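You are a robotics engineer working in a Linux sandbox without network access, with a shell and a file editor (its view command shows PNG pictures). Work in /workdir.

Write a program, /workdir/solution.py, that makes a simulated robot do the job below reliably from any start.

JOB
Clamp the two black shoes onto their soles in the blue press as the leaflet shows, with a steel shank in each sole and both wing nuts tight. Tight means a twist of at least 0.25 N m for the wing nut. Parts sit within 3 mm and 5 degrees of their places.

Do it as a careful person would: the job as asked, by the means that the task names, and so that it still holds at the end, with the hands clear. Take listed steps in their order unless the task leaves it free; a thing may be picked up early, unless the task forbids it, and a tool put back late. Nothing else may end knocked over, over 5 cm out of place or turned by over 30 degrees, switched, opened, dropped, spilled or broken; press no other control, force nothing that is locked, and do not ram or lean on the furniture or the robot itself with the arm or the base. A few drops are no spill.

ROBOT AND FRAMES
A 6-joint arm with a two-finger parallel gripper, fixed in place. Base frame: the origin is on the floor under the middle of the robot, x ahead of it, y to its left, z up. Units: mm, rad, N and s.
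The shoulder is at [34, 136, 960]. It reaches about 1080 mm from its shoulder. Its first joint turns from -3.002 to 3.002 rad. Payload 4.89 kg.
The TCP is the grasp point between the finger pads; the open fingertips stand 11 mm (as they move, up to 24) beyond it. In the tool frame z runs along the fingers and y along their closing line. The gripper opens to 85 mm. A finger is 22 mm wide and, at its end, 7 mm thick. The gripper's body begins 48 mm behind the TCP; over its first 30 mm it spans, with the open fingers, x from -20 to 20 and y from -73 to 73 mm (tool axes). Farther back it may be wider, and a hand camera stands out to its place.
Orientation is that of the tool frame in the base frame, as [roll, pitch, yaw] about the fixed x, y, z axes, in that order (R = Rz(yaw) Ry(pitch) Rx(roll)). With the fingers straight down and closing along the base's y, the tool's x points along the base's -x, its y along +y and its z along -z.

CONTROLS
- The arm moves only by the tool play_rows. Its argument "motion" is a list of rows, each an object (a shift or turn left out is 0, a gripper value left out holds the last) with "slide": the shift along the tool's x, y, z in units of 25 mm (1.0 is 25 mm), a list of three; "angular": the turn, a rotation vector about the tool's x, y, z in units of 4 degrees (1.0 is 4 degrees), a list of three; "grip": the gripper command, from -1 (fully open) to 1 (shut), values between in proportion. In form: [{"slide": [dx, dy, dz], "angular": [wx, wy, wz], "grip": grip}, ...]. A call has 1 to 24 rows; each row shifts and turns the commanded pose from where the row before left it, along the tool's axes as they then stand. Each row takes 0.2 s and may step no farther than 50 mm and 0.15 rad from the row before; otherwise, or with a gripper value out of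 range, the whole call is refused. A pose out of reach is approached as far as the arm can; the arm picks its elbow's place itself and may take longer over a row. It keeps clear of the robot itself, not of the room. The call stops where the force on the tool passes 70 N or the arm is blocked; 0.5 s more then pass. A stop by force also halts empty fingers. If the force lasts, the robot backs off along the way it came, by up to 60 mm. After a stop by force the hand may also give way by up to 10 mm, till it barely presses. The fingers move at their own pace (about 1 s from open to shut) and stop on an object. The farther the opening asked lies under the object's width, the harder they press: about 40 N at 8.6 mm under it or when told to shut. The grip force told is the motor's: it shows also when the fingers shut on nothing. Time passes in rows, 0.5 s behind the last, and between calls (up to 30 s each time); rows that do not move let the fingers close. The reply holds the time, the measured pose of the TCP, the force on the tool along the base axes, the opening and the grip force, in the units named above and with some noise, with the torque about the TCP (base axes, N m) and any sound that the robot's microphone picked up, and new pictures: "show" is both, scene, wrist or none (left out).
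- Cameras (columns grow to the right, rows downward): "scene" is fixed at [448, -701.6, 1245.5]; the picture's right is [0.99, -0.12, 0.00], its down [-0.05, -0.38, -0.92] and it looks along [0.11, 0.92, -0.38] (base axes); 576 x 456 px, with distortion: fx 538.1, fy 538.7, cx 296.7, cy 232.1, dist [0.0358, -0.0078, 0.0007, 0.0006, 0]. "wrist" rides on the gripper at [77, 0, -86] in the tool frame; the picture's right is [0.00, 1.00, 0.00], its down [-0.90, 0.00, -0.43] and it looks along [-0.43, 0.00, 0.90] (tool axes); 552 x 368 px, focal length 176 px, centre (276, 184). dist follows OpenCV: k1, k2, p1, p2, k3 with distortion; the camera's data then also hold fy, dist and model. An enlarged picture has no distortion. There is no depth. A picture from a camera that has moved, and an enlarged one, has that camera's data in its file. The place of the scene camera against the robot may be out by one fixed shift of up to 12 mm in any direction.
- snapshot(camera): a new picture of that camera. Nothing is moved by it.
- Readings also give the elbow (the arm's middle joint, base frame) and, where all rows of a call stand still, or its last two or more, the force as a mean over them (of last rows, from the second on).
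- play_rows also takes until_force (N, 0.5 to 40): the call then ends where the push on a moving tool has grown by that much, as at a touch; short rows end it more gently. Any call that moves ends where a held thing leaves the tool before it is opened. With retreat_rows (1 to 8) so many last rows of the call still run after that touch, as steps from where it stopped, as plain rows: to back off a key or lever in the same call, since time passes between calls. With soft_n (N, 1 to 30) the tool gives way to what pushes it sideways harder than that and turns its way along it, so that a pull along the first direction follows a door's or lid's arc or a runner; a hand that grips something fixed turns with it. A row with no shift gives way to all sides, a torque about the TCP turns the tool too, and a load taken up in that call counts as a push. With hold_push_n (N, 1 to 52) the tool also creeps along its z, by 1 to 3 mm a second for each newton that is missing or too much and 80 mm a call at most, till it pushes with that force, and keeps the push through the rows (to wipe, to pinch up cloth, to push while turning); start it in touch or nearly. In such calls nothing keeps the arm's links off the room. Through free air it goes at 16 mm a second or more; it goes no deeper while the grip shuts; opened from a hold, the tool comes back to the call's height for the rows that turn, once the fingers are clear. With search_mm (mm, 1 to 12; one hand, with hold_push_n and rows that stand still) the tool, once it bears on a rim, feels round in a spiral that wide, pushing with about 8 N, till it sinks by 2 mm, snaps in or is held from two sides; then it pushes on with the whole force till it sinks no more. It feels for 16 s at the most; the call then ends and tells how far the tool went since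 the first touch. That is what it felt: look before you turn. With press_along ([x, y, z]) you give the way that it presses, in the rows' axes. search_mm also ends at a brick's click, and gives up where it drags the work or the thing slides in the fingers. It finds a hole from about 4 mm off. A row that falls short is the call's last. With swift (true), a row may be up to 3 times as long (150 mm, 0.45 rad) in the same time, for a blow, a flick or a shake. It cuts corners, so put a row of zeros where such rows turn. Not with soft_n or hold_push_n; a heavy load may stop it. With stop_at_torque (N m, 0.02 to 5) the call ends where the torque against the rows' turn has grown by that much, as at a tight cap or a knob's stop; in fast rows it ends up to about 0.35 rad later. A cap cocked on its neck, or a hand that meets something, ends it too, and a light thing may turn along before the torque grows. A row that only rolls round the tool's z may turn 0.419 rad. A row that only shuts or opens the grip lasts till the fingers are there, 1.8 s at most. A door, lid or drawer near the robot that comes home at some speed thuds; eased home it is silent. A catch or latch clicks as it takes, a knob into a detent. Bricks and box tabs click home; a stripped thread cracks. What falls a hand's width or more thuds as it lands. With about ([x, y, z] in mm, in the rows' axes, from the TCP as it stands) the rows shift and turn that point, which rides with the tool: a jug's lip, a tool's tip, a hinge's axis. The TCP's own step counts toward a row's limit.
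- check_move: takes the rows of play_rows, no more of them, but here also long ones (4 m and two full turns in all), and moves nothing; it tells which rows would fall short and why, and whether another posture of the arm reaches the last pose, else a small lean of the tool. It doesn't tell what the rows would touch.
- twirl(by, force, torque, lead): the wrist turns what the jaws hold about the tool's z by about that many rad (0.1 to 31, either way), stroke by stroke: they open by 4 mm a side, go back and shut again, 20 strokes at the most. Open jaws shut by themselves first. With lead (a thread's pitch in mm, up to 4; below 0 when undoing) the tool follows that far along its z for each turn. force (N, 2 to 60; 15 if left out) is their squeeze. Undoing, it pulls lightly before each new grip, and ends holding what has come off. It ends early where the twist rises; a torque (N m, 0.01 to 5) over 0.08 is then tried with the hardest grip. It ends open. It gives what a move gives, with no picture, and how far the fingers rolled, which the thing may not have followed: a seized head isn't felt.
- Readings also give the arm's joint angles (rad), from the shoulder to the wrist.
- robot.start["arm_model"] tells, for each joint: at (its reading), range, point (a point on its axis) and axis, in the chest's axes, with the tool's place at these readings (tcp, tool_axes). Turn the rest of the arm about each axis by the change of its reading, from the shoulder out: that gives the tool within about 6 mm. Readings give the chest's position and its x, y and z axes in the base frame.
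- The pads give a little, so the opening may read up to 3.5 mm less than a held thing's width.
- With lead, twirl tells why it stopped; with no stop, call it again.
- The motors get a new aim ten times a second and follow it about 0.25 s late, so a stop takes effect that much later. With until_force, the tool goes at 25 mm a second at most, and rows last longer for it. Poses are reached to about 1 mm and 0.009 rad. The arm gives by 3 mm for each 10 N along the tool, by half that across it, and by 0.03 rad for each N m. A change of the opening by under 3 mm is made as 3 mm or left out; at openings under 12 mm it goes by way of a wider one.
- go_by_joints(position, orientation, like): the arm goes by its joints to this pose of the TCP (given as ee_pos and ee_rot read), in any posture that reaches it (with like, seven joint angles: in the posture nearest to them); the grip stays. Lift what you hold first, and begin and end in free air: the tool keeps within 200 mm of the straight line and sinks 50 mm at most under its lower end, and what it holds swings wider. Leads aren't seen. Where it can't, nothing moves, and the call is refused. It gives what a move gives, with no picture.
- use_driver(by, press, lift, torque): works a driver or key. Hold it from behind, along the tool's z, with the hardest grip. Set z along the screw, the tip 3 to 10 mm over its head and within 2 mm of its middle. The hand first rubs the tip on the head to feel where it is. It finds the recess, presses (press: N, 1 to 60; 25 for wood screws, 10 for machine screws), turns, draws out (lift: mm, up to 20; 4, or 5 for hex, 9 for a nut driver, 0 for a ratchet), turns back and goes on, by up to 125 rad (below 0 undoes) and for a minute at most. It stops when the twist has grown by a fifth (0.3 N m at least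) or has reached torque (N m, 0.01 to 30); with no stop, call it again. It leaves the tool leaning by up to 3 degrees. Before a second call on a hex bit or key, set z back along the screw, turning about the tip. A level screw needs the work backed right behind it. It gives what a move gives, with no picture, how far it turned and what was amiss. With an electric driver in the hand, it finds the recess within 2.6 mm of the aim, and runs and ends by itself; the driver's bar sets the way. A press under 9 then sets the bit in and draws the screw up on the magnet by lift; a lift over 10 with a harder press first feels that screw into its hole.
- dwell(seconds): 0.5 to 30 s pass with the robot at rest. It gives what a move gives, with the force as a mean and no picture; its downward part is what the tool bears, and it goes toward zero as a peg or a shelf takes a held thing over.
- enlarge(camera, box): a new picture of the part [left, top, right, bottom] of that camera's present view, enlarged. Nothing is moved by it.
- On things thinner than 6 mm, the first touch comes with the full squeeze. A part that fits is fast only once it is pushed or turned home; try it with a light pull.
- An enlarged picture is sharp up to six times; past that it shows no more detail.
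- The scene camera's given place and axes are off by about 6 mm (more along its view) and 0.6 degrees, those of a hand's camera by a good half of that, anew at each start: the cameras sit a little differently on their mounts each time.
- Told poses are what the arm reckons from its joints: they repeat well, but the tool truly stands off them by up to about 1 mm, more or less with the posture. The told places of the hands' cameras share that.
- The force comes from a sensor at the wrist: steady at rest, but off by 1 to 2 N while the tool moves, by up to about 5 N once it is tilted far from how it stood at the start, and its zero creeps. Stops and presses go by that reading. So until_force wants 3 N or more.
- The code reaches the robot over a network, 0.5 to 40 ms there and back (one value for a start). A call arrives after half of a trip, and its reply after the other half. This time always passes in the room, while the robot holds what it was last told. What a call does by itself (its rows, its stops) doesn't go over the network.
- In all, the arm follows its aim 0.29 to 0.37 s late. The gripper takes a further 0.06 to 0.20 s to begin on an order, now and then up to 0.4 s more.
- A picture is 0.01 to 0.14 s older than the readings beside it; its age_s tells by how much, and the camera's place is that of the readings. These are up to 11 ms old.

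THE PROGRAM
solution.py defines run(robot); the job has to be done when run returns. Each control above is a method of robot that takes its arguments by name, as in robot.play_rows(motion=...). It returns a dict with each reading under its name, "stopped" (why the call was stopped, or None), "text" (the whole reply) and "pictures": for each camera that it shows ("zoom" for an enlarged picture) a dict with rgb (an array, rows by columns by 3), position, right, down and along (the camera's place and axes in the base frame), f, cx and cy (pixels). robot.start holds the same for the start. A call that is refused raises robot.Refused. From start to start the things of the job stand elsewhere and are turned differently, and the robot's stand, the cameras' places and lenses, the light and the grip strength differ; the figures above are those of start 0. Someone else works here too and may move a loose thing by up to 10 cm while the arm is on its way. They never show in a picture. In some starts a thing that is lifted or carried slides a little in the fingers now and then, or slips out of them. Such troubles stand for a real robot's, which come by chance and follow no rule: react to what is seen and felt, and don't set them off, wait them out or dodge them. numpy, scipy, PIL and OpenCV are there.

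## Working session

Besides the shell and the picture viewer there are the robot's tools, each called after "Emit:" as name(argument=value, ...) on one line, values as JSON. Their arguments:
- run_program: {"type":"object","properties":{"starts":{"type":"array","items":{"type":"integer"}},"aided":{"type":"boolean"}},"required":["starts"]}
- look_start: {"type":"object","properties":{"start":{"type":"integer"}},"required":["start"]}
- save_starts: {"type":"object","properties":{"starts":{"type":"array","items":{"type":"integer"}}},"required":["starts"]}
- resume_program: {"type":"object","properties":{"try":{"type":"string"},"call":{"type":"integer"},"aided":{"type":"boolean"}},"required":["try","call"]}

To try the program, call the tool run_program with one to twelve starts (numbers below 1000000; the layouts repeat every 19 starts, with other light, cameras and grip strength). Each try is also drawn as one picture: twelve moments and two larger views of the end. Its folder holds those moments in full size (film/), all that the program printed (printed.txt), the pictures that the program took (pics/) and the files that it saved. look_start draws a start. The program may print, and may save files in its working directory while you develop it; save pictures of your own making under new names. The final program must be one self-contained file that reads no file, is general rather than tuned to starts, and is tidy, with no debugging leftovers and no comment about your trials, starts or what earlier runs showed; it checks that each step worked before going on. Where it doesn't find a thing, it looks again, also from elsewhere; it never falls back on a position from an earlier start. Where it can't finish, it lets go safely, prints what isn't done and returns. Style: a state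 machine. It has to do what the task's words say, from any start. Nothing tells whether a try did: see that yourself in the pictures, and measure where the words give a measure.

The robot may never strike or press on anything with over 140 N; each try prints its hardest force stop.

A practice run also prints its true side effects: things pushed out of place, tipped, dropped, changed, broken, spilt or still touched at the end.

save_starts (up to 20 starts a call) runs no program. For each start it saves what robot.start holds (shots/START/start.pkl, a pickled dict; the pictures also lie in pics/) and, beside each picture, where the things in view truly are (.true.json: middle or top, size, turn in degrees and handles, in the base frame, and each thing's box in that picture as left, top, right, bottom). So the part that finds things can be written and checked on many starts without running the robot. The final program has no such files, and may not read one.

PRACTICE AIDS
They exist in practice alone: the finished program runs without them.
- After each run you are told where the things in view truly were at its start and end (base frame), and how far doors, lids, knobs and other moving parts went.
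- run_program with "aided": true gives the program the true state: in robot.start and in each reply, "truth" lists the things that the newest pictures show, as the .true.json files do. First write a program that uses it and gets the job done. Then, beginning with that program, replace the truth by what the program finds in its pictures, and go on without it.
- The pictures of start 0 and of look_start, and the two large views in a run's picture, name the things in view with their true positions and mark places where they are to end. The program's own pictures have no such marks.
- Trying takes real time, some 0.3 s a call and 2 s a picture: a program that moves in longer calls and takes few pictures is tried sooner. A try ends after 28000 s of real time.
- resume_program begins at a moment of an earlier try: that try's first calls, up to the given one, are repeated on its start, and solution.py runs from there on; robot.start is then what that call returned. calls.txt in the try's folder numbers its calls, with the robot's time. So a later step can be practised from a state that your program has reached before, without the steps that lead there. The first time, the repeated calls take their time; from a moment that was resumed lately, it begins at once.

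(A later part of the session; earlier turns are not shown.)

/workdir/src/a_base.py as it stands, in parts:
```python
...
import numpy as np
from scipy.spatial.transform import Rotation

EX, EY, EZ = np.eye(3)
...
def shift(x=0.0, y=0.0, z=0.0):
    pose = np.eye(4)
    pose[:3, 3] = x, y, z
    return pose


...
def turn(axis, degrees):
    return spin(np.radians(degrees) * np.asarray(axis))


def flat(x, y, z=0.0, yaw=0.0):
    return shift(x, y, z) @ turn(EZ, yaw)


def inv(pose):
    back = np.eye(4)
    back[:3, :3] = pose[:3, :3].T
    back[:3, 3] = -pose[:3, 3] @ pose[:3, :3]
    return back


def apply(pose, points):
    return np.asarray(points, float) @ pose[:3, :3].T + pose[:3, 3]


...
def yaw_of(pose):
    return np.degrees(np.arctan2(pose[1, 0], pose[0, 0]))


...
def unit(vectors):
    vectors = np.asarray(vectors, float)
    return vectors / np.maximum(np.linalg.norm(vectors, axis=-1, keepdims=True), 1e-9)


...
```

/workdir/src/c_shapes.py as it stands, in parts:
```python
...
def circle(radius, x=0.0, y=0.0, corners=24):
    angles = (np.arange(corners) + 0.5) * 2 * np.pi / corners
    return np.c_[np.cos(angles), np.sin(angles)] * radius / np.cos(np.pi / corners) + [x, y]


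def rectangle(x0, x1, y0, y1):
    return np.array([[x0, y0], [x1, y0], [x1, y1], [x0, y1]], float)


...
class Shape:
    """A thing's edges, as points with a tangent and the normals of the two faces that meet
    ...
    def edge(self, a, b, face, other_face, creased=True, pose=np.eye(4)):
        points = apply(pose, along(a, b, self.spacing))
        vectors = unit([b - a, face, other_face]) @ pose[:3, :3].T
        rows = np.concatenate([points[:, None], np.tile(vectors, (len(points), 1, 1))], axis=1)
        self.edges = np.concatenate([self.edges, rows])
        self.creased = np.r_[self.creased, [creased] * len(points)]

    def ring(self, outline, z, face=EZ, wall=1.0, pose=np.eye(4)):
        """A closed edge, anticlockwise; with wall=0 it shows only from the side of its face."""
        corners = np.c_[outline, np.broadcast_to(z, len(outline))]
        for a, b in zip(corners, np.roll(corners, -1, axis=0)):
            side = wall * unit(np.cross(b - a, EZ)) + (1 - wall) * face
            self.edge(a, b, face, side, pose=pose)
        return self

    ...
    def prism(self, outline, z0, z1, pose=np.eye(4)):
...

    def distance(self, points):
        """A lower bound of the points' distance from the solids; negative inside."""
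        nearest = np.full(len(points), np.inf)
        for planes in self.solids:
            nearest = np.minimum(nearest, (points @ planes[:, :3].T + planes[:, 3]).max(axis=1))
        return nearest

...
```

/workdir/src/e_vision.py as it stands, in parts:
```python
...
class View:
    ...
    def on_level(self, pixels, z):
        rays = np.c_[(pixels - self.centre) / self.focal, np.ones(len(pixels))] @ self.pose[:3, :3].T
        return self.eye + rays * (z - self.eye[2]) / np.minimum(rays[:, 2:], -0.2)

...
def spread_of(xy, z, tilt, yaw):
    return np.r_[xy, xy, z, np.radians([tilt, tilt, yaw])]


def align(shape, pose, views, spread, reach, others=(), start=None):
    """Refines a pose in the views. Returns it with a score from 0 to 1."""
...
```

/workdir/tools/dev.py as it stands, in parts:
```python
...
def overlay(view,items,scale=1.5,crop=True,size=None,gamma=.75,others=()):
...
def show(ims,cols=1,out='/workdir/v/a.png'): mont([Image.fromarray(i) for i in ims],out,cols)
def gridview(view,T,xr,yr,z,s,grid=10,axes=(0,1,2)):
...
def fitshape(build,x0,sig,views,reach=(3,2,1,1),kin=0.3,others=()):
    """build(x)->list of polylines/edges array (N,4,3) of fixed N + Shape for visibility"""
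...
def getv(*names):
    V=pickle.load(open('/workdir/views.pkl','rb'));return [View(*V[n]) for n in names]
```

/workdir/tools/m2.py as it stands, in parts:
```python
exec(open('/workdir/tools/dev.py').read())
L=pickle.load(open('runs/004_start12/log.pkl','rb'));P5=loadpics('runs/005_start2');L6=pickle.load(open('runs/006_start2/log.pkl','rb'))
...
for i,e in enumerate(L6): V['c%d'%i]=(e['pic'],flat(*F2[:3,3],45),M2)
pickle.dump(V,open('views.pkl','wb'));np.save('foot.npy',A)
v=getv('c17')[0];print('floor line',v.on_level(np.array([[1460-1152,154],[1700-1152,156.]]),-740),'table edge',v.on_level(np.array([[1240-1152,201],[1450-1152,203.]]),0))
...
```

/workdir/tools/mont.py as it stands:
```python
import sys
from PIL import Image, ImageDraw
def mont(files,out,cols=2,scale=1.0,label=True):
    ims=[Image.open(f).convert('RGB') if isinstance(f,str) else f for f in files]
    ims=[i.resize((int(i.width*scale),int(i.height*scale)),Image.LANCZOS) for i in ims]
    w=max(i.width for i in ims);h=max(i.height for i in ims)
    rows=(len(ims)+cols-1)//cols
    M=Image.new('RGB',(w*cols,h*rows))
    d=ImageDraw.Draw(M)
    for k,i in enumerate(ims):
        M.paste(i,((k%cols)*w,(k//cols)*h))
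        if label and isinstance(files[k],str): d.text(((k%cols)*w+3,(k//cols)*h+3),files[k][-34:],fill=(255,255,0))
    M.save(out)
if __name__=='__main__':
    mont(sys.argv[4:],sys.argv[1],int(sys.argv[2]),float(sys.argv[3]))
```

View /workdir/v/a.png

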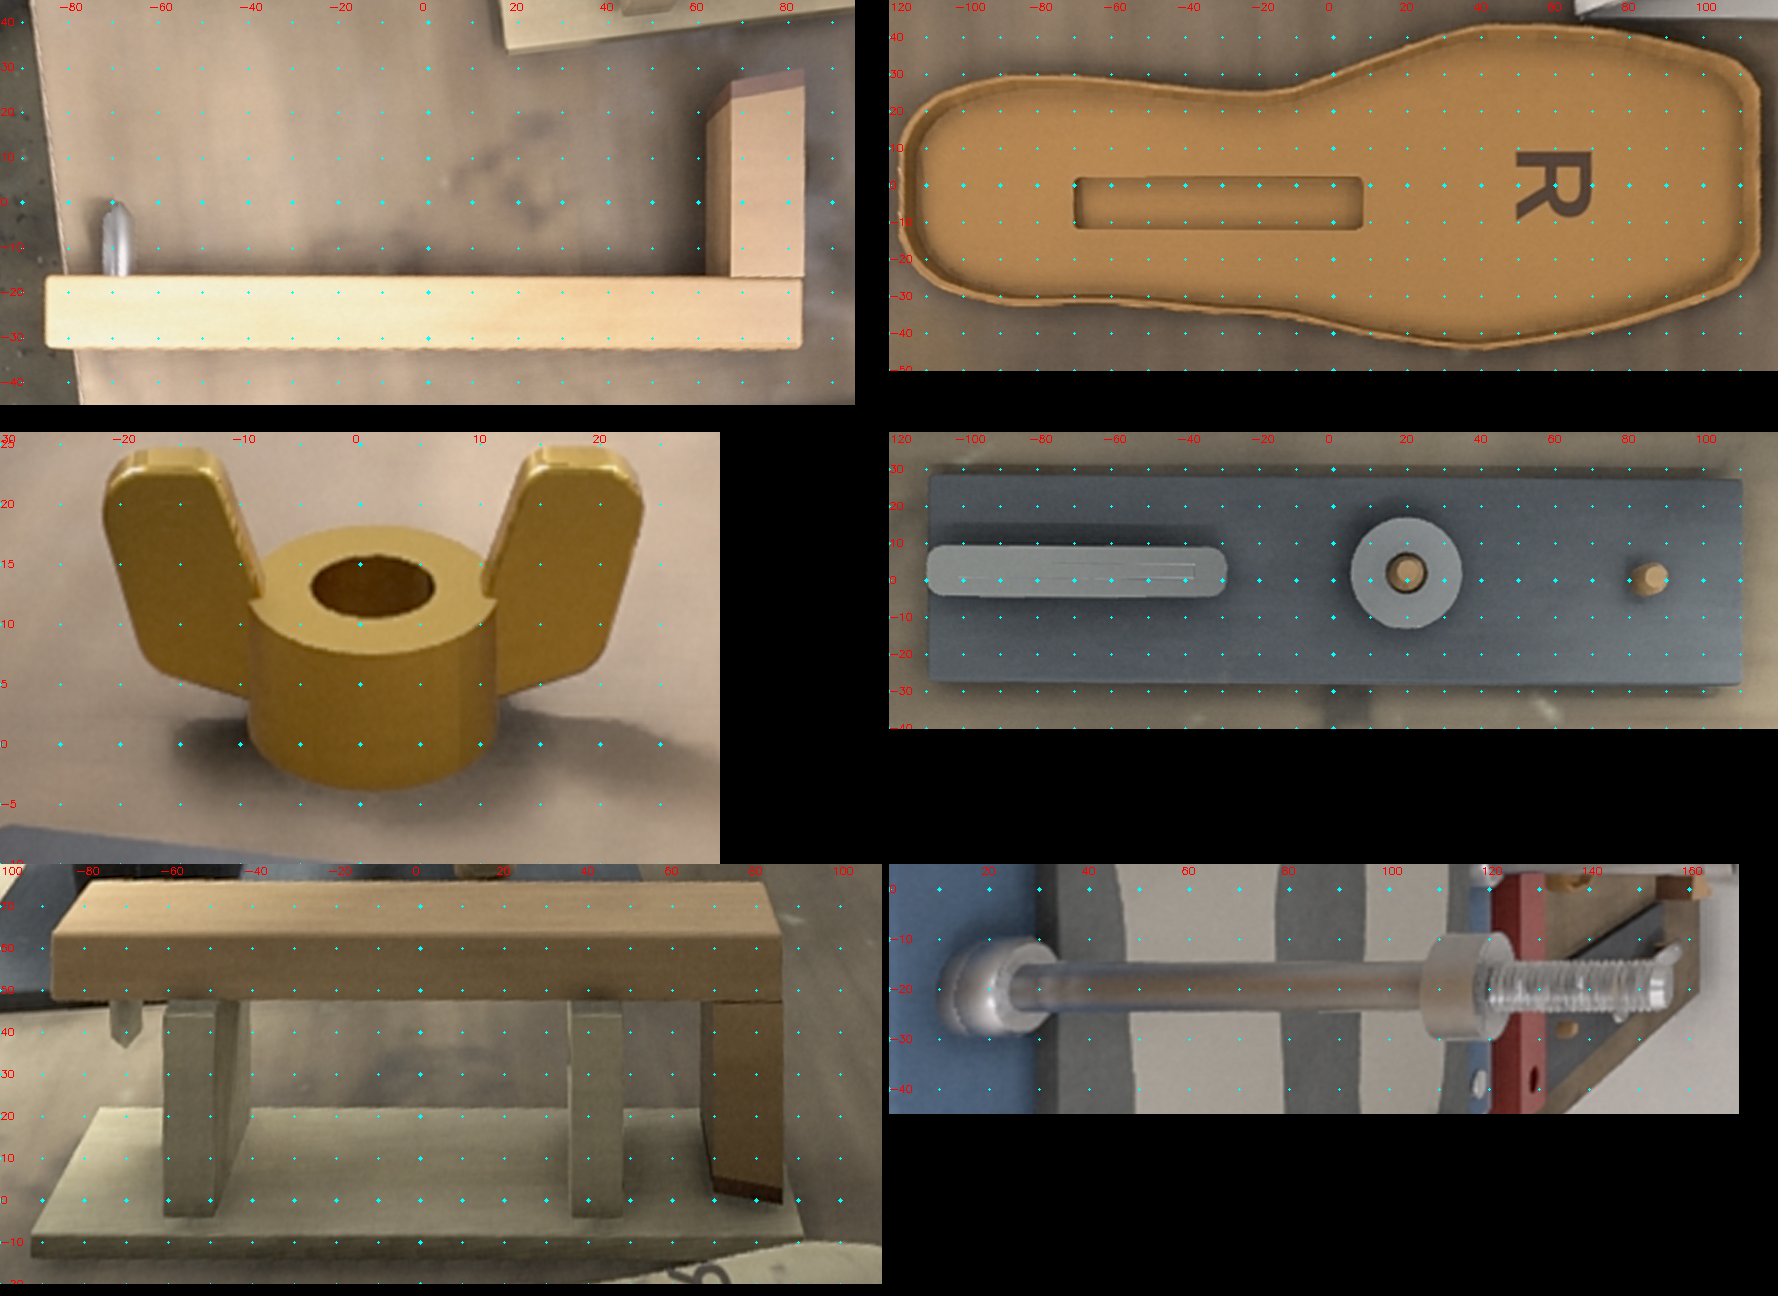

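```bash
cd /workdir; cat > tools/m3.py <<'E'
exec(open('/workdir/tools/dev.py').read())
FA=flat(549.16,389.15,0,45);FB=flat(406.87,387.83,0,45)
def B(F,x,y,yaw): T=inv(F)@flat(x,y,0,yaw);return [T[0,3],T[1,3],0,yaw_of(T)]
def posed(S,T):
    S.edges[:,0]=apply(T,S.edges[:,0]);S.edges[:,1:]=S.edges[:,1:]@T[:3,:3].T
    S.solids=[p@inv(T) for p in S.solids];return S
SIDE=turn(EX,90)
ims=[]
def go(name,build,x0,sig,names,showi=(0,),**k):
    vs=getv(*names);x=fitshape(build,x0,sig,vs,**k);print(name,x)
    for i in showi: ims.append(overlay(vs[i],[(build(x),np.eye(4))],size=(600,380)))
    return x
def sad(x):
    S=Shape(2).box(-x[4],x[4],-12,12,x[5],31).prism(np.array([[x[6],x[7]],[x[4],x[8]],[x[4],x[5]],[x[6],x[5]]]),-12,12,SIDE).prism(circle(x[9],x[10],0,16),1,x[5])
    return posed(S,flat(*x[:4])@shift(0,0,12)@turn(EX,90))
go('saddle',sad,B(FB,709,-23,38)+[84,15,68,-27.5,-31,3.5,-68],1.5,['b12','b13','c1','c2'],(0,))
def nut(x):
    S=Shape(1).prism(circle(x[4]),0,x[5]).ring(circle(x[6]),x[5],wall=0)
    w=x[8:].reshape(-1,2)
    for a in (0,180): S.prism(w,-x[7],x[7],turn(EZ,a)@SIDE)
    return posed(S,flat(*x[:4]))
go('nut',nut,B(FB,633,6,-125)+[10,12,5,2,9.5,3,18.3,5.8,22.5,19,20.3,22.4,14,22.4,9,11.5],[2,2,1,2]+[.5]*16,['b14','b15','c3','b12'],(0,2))
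def board(x):
    S=Shape(2).box(-110,110,-28,28,0,x[4]).prism(circle(x[5],x[6]),18,20).ring(circle(x[7],x[6]),20,wall=0).prism(circle(x[8],x[9],0,12),x[4],x[10])
    a,b,c=x[11:14];o=np.array([[a,b-c],[a-.3*c,b-.3*c],[a-c,b]]);o=np.r_[o,(o*[-1,1])[::-1]];o=np.r_[o,-o]
    S.prism(o+[x[14],0],18,x[15])
    return posed(S,flat(*x[:4]))
go('board',board,B(FA,679,100,-45)+[8,13,18,5.3,3.7,82,15,38,6,4,-66,20.5],1,['a18','a19','a1'],(0,1))
def rest(x):
    S=Shape(3).box(-86,86,-20,20,0,x[4]).box(x[5],x[6],-x[9],x[9],x[4],52).box(x[7],x[8],-x[9],x[9],x[4],52)
    return posed(S,flat(*x[:4]))
print([t for t in json.load(open('shots/21/pics/000_wrist.true.json'))['things']+json.load(open('shots/21/pics/000_scene.true.json'))['things'] if 'rest' in t['name']])
v=getv('b12')[0];c=v.on_level(np.array([[268,1138-846],[272,1221-846]])/1.15,6).mean(0)
go('rest',rest,[c[0]+86,c[1],0,0,6,-57,-45,35,47,20],2,['b12','b13','c1','c2'],(2,),reach=(6,4,2,1))
def stud(x):
    S=Shape(2)
    for s in (1,-1):
        S.prism(circle(x[2],x[0],s*x[1]),18,x[3]).prism(circle(x[4],x[0],s*x[1]),x[3],x[8]).prism(circle(x[5],x[0],s*x[1]),x[6],x[7]).ring(circle(x[9],x[0],s*x[1]),x[10],wall=0)
    S.box(-x[11],x[11],-x[12],x[12],0,x[13]).box(-x[14],x[14],-x[15],x[15],18,x[16])
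    return S
go('stud',stud,[-20,116.5,9,28,5,10,110,119,150,4,152,121.4,134,18,121.4,102,23],1,['b7','b8','b11','a1','a2','a3','a4','a5','a6','a7','a24','b10'],(1,2))
def beam(x):
    return posed(Shape(2).box(-x[4],x[4],-x[5],x[5],0,18).ring(circle(x[6],x[7]),18,wall=0).ring(circle(x[6],-x[7]),18,wall=0),flat(*x[:4]))
go('beam',beam,B(FA,420,509,45)+[131,14,6,116.5],1,['a24','a1','a2','a4','a5'],(0,))
A=np.load('foot.npy');A=(A*[1,-1])[::-1]
def grow(A,d):
    t=unit(unit(np.roll(A,-1,0)-A)+unit(A-np.roll(A,1,0)));return A+d*t[:,::-1]*[1,-1]
def sole(x):
    S=Shape(3).ring(grow(A,x[4]),12,wall=0).ring(grow(A,x[5]),12,wall=0)
    c=np.c_[grow(A,x[6]),np.zeros(len(A))]
    for a,b in zip(c,np.roll(c,-1,0)): n=np.cross(b-a,EZ);S.edge(a,b,n,n)
    S.ring(rectangle(*x[7:11]),x[11],wall=0)
    return posed(S,flat(*x[:4]))
go('sole',sole,B(FB,634,253,45)+[.5,-1.5,.3,-69.5,9,-12,2,6],1,['c13','c14','c15'],(0,2),reach=(2,1,1))
go('sole',sole,B(FA,776,253,45)+[.5,-1.5,.3,-69.5,9,-12,2,6],1,['a8','a9','a20','a21','a22'],(3,),reach=(2,1,1))
show(ims,3)
E
python3 tools/m3.py
```

```text
rms px 0.47366195055242843 w 0.824567302897689 kin 0.3673399992686409
saddle [ -77.3  -505.29    1.1    -7.05   83.75   15.39   67.67  -27.94  -30.8     1.02  -70.16]
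rms px 0.7906387680458994 w 0.8469209278017258 kin 0.5593527941920785
nut [-111.05 -430.27    1.53 -169.83   10.39   11.01    5.21    1.84    9.66    2.47   18.78    5.33   22.59   18.29   21.24   21.38   13.25   21.68    9.1    11.29]
rms px 0.4886579088450391 w 0.8504785445730187 kin 0.7040368083684511
board [-112.3  -296.96    1.28  -90.23    6.71   14.08   18.01    5.39    3.9    83.26   14.17   38.21    6.46    4.12  -66.29   19.68]
[]
rms px 0.6066218538651821 w 0.7747873495111237 kin 0.40658913556207416
rest [  32.3  -447.78    5.15    0.06    0.92  -57.62  -46.71   35.21   38.86   16.04]
rms px 0.5236198144303423 w 0.8016078656706852 kin 0.9143307363171618
stud [-19.75 116.07   8.68  27.38   4.88  10.49 110.59 120.61 150.6    5.05 153.41 123.63 135.9   15.86 121.97 101.81  22.61]
rms px 0.3309202257140377 w 0.8176096780564758 kin 0.3133751830421036
beam [ -5.85 176.26   0.66  -0.03 131.21  13.98   5.78 116.26]
rms px 0.3850559103664451 w 0.8828274883101968 kin 0.35085444114427117
sole [  64.73 -257.25    0.83    0.07   -0.07   -0.07   -0.13  -68.91    8.73  -10.91    3.45    6.86]
rms px 0.5477917761116698 w 0.8884232475462024 kin 1.0576074880652602
sole [  64.59 -257.77    0.58    0.09    0.03    0.03   -0.08  -69.25    8.55  -10.82    3.57    7.67]
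```

View /workdir/v/a.png

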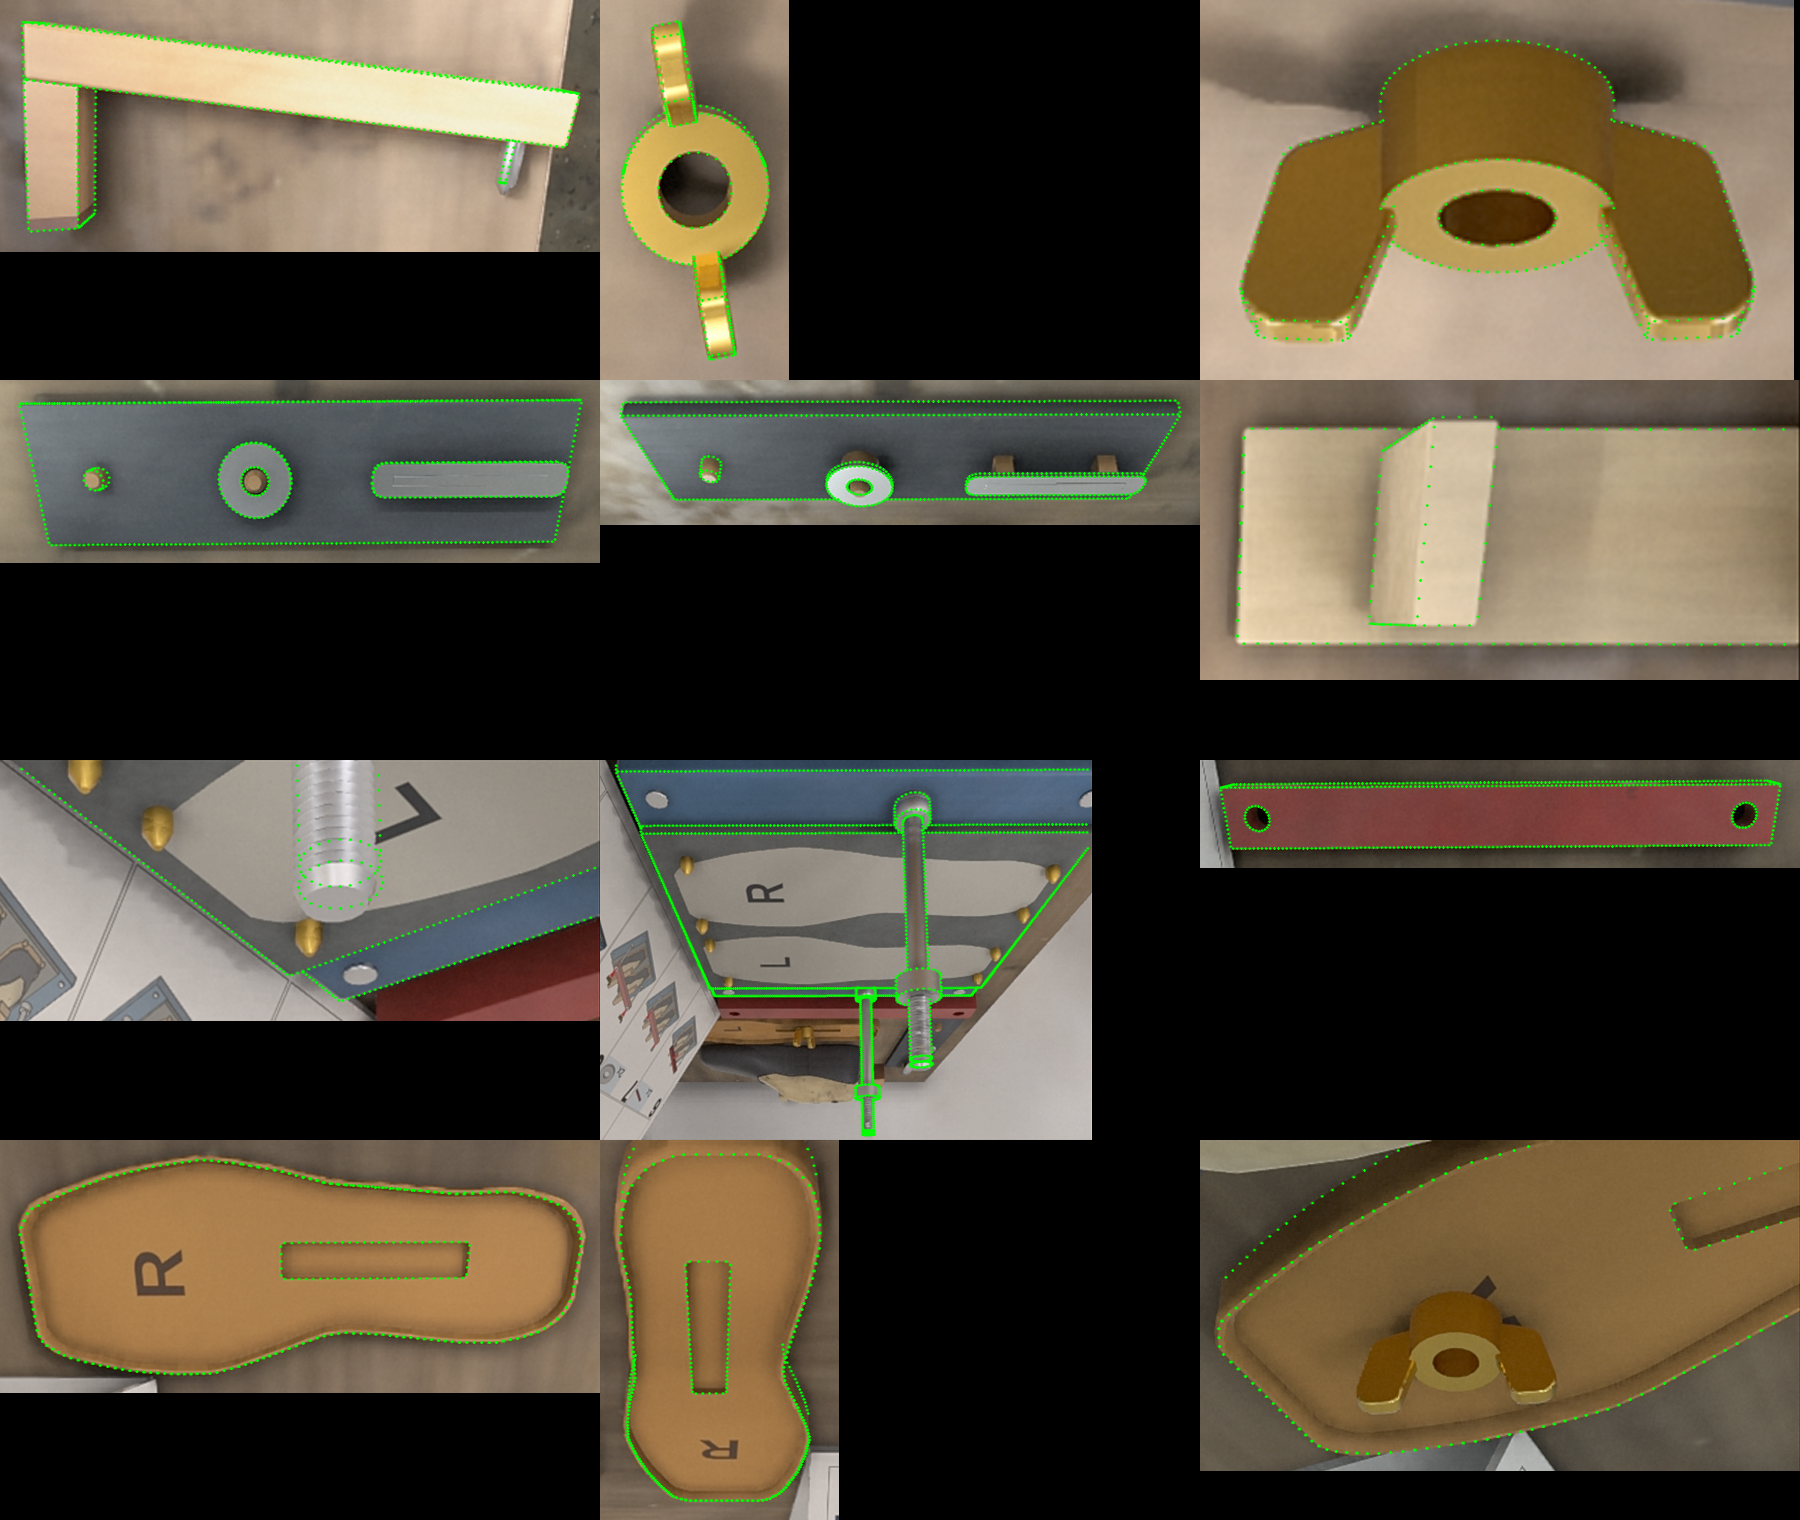

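```bash
cd /workdir
cat > tools/m4.py <<'E'
exec(open('/workdir/tools/dev.py').read())
V=pickle.load(open('views.pkl','rb'))
if V['a0'][1][2,3]<739.5:
    V={k:(p,F@shift(0,0,1.2),M) for k,(p,F,M) in V.items()};pickle.dump(V,open('views.pkl','wb'))
FA=flat(549.16,389.15,0,45);FB=flat(406.87,387.83,0,45)
T=inv(FB)@flat(701.6,174.6,0,46);TA=inv(FA)@flat(889,213,0,43)
g=lambda n:getv(n)[0]
show([gridview(g('c12'),T,(-120,120),(-50,50),5,3.7),gridview(g('c12'),T,(-120,120),(-50,50),45,3.7),gridview(g('c4'),T,(-120,120),(-50,50),75,3.7),gridview(g('a11'),TA,(-120,120),(-30,90),0,3.7,10,(0,2,1)),gridview(g('c9'),T,(-60,60),(-40,100),-70,3.2,10,(1,2,0)),
 gridview(g('b8'),flat(-19.75,-116.1,0,-35),(-15,15),(135,160),0,16,5,(0,2,1))],2)
E
python3 tools/m4.py
```

```text
(no output)
```

View /workdir/v/a.png

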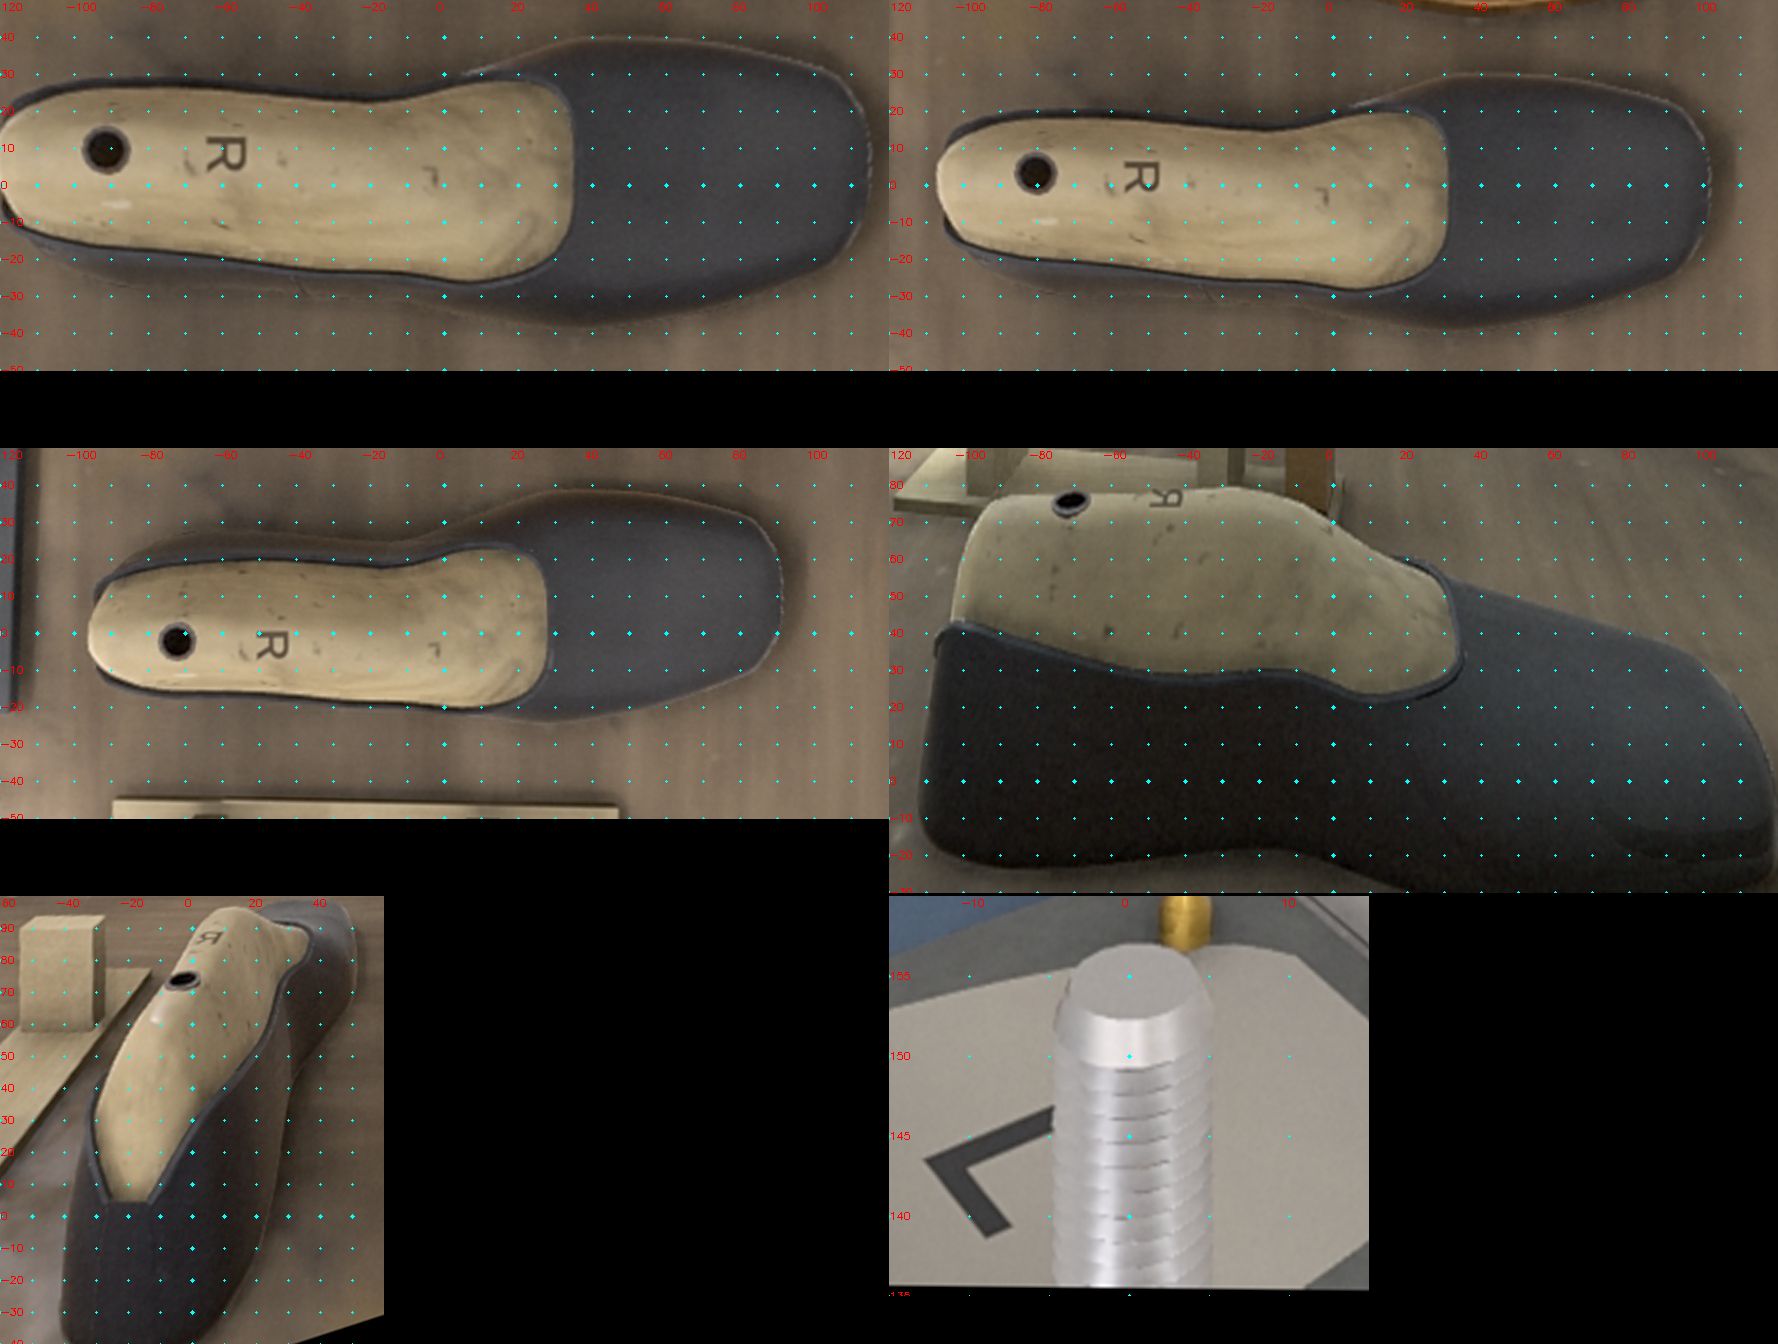

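```bash
cd /workdir; sed -i 's/^from scipy.spatial.transform import Rotation/from scipy.spatial import ConvexHull\nfrom scipy.spatial.transform import Rotation/' src/a_base.py; python3 - <<'E'
s=open('src/c_shapes.py').read()
s=s.replace('''    def distance(self''','''    def loft(self, sections):
        """A smooth skin over a row of arches."""
        faces = unit(np.cross(sections[1:, :-1] - sections[:-1, 1:], sections[:-1, :-1] - sections[1:, 1:]))
        faces = np.pad(faces, ((1, 1), (1, 1), (0, 0)))
        faces[0], faces[-1], faces[:, 0], faces[:, -1] = -EX, EX, -EZ, -EZ
        for i, j in np.ndindex(sections.shape[:2]):
            if i + 1 < len(sections):
                self.edge(sections[i, j], sections[i + 1, j], faces[i + 1, j], faces[i + 1, j + 1], False)
            if j + 1 < sections.shape[1]:
                self.edge(sections[i, j], sections[i, j + 1], faces[i, j + 1], faces[i + 1, j + 1], False)
        for pair in zip(sections[:, ::2], sections[1:, ::2]):
            self.solids.append(ConvexHull(np.concatenate(pair)).equations + [0, 0, 0, 0.8])
        return self

    def distance(self''')
open('src/c_shapes.py','w').write(s)
E
cat > tools/m5.py <<'E'
exec(open('/workdir/tools/dev.py').read())
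FA=flat(549.16,389.15,0,45);FB=flat(406.87,387.83,0,45)
T=inv(FB)@flat(701.6,174.6,0,46);TA=inv(FA)@flat(889,213,0,43)
ST=np.array([[-108.5,-9,9,45,1],[-104,-16,16,60,1],[-96,-22,22,72,1],[-82,-26,26,74,1],[-55,-26,24.5,74,1],[-25,-28,21.5,75,1],[-8,-29.5,23,68,1],[10,-34,29.5,52,.9],[25,-36.5,35,43,.8],[40,-38,39,38,.8],[70,-33,38,30,.7],[92,-27,34,24,.7],[103,-22,30,20,.7],[109,-14,23,13,.7]],float)
TL=np.array([[-106,-7,48],[-98,-16,48],[-82,-20,46],[-55,-21,43],[-25,-23.5,43],[-8,-24,42],[8,-27,37],[22,-24,36],[30,-15,39],[32.5,0,41],[31,14,39],[24,23,36],[12,24,37],[-8,18,42],[-25,17,43],[-55,19,43],[-82,20,46],[-98,16,48],[-106,7,48]],float)
def shoe(ST,TL,H,sp=3):
    t=np.linspace(0,np.pi,13);c,s=np.cos(t),np.abs(np.sin(t))
    sec=np.array([np.c_[np.full(13,x),(a+b)/2+(b-a)/2*np.sign(c)*np.abs(c)**e,h*s**e] for x,a,b,h,e in ST])
    S=Shape(sp).loft(sec)
    for a,b in zip(TL,np.roll(TL,-1,0)):
        n=unit(np.cross(b-a,EZ))+2*EZ;S.edge(a,b,n,n)
    S.ring(circle(H[3],H[0],H[1]),H[2],wall=0)
    return S
n=ST.size;m=TL.size
build=lambda x:shoe(x[:n].reshape(-1,5),x[n:n+m].reshape(-1,3),x[n+m:])
x=np.r_[ST.ravel(),TL.ravel(),-72,-1,75,5]
sig=np.r_[np.tile([1,1.5,1.5,3,.12],len(ST)),[2]*m,2,2,2,1]
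if __name__=='__main__':
  vb=getv(*['c%d'%i for i in range(4,13)]);va=getv('a10','a11','a12','a13')
  for v in vb: v.pose=inv(T)@v.pose
  x=fitshape(build,x,sig,vb,reach=(5,3))
  TA,s=align(build(x),TA,va,spread_of(3,1,.1,3),4);print(s)
  for v in va: v.pose=inv(TA)@v.pose
  x=fitshape(build,x,sig,vb+va,reach=(3,2,1))
  np.save('shoe.npy',x);pickle.dump(vb+va,open('shoeviews.pkl','wb'))
  print(x[:n].reshape(-1,5),x[n:n+m].reshape(-1,3).round(1).tolist(),x[n+m:])
  show([overlay(v,[(build(x),np.eye(4))],size=(600,380)) for v in (vb[0],vb[2],vb[5],vb[6],vb[7],va[1])],3)
E
time python3 tools/m5.py
```

```text
rms px 0.8023189927014506 w 0.8745832147681368 kin 0.7974929701277573
0.7154784956109662
rms px 0.5696786175197075 w 0.822319708166941 kin 0.53849022208732
[[-108.37  -12.9     9.2    29.37    1.14]
 [-102.15  -21.64   18.69   57.7     1.29]
 [ -95.98  -24.18   19.96   74.28    1.15]
 [ -82.56  -27.6    23.79   76.68    1.12]
 [ -55.12  -26.68   22.36   75.35    1.04]
 [ -25.48  -29.72   19.89   75.21    1.07]
 [  -8.48  -30.47   20.55   69.97    1.04]
 [  11.26  -35.79   28.98   55.64    0.96]
 [  25.73  -37.93   34.14   45.57    0.83]
 [  39.49  -38.94   37.05   37.81    0.67]
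 [  70.3   -33.89   37.68   30.52    0.68]
 [  91.98  -26.97   33.67   27.16    0.72]
 [ 103.11  -22.13   28.21   22.59    0.63]
 [ 110.6   -12.01   21.64   17.76    0.66]] [[-105.3, -7.5, 40.3], [-97.9, -15.4, 53.0], [-82.7, -19.7, 52.1], [-55.5, -21.6, 44.4], [-28.5, -25.1, 41.2], [-10.1, -25.4, 41.8], [7.7, -28.1, 39.0], [23.6, -24.0, 40.9], [30.6, -16.0, 41.2], [32.0, 0.2, 41.1], [30.4, 13.4, 41.2], [23.8, 19.6, 41.0], [9.0, 20.7, 39.1], [-11.3, 15.1, 41.7], [-23.2, 15.0, 41.3], [-57.2, 17.7, 43.4], [-80.1, 16.5, 47.6], [-97.0, 12.7, 51.7], [-104.5, 4.7, 43.7]] [-71.9   -2.46  74.46   4.73]
real	0m29.602s
user	0m31.113s
sys	0m0.196s
```

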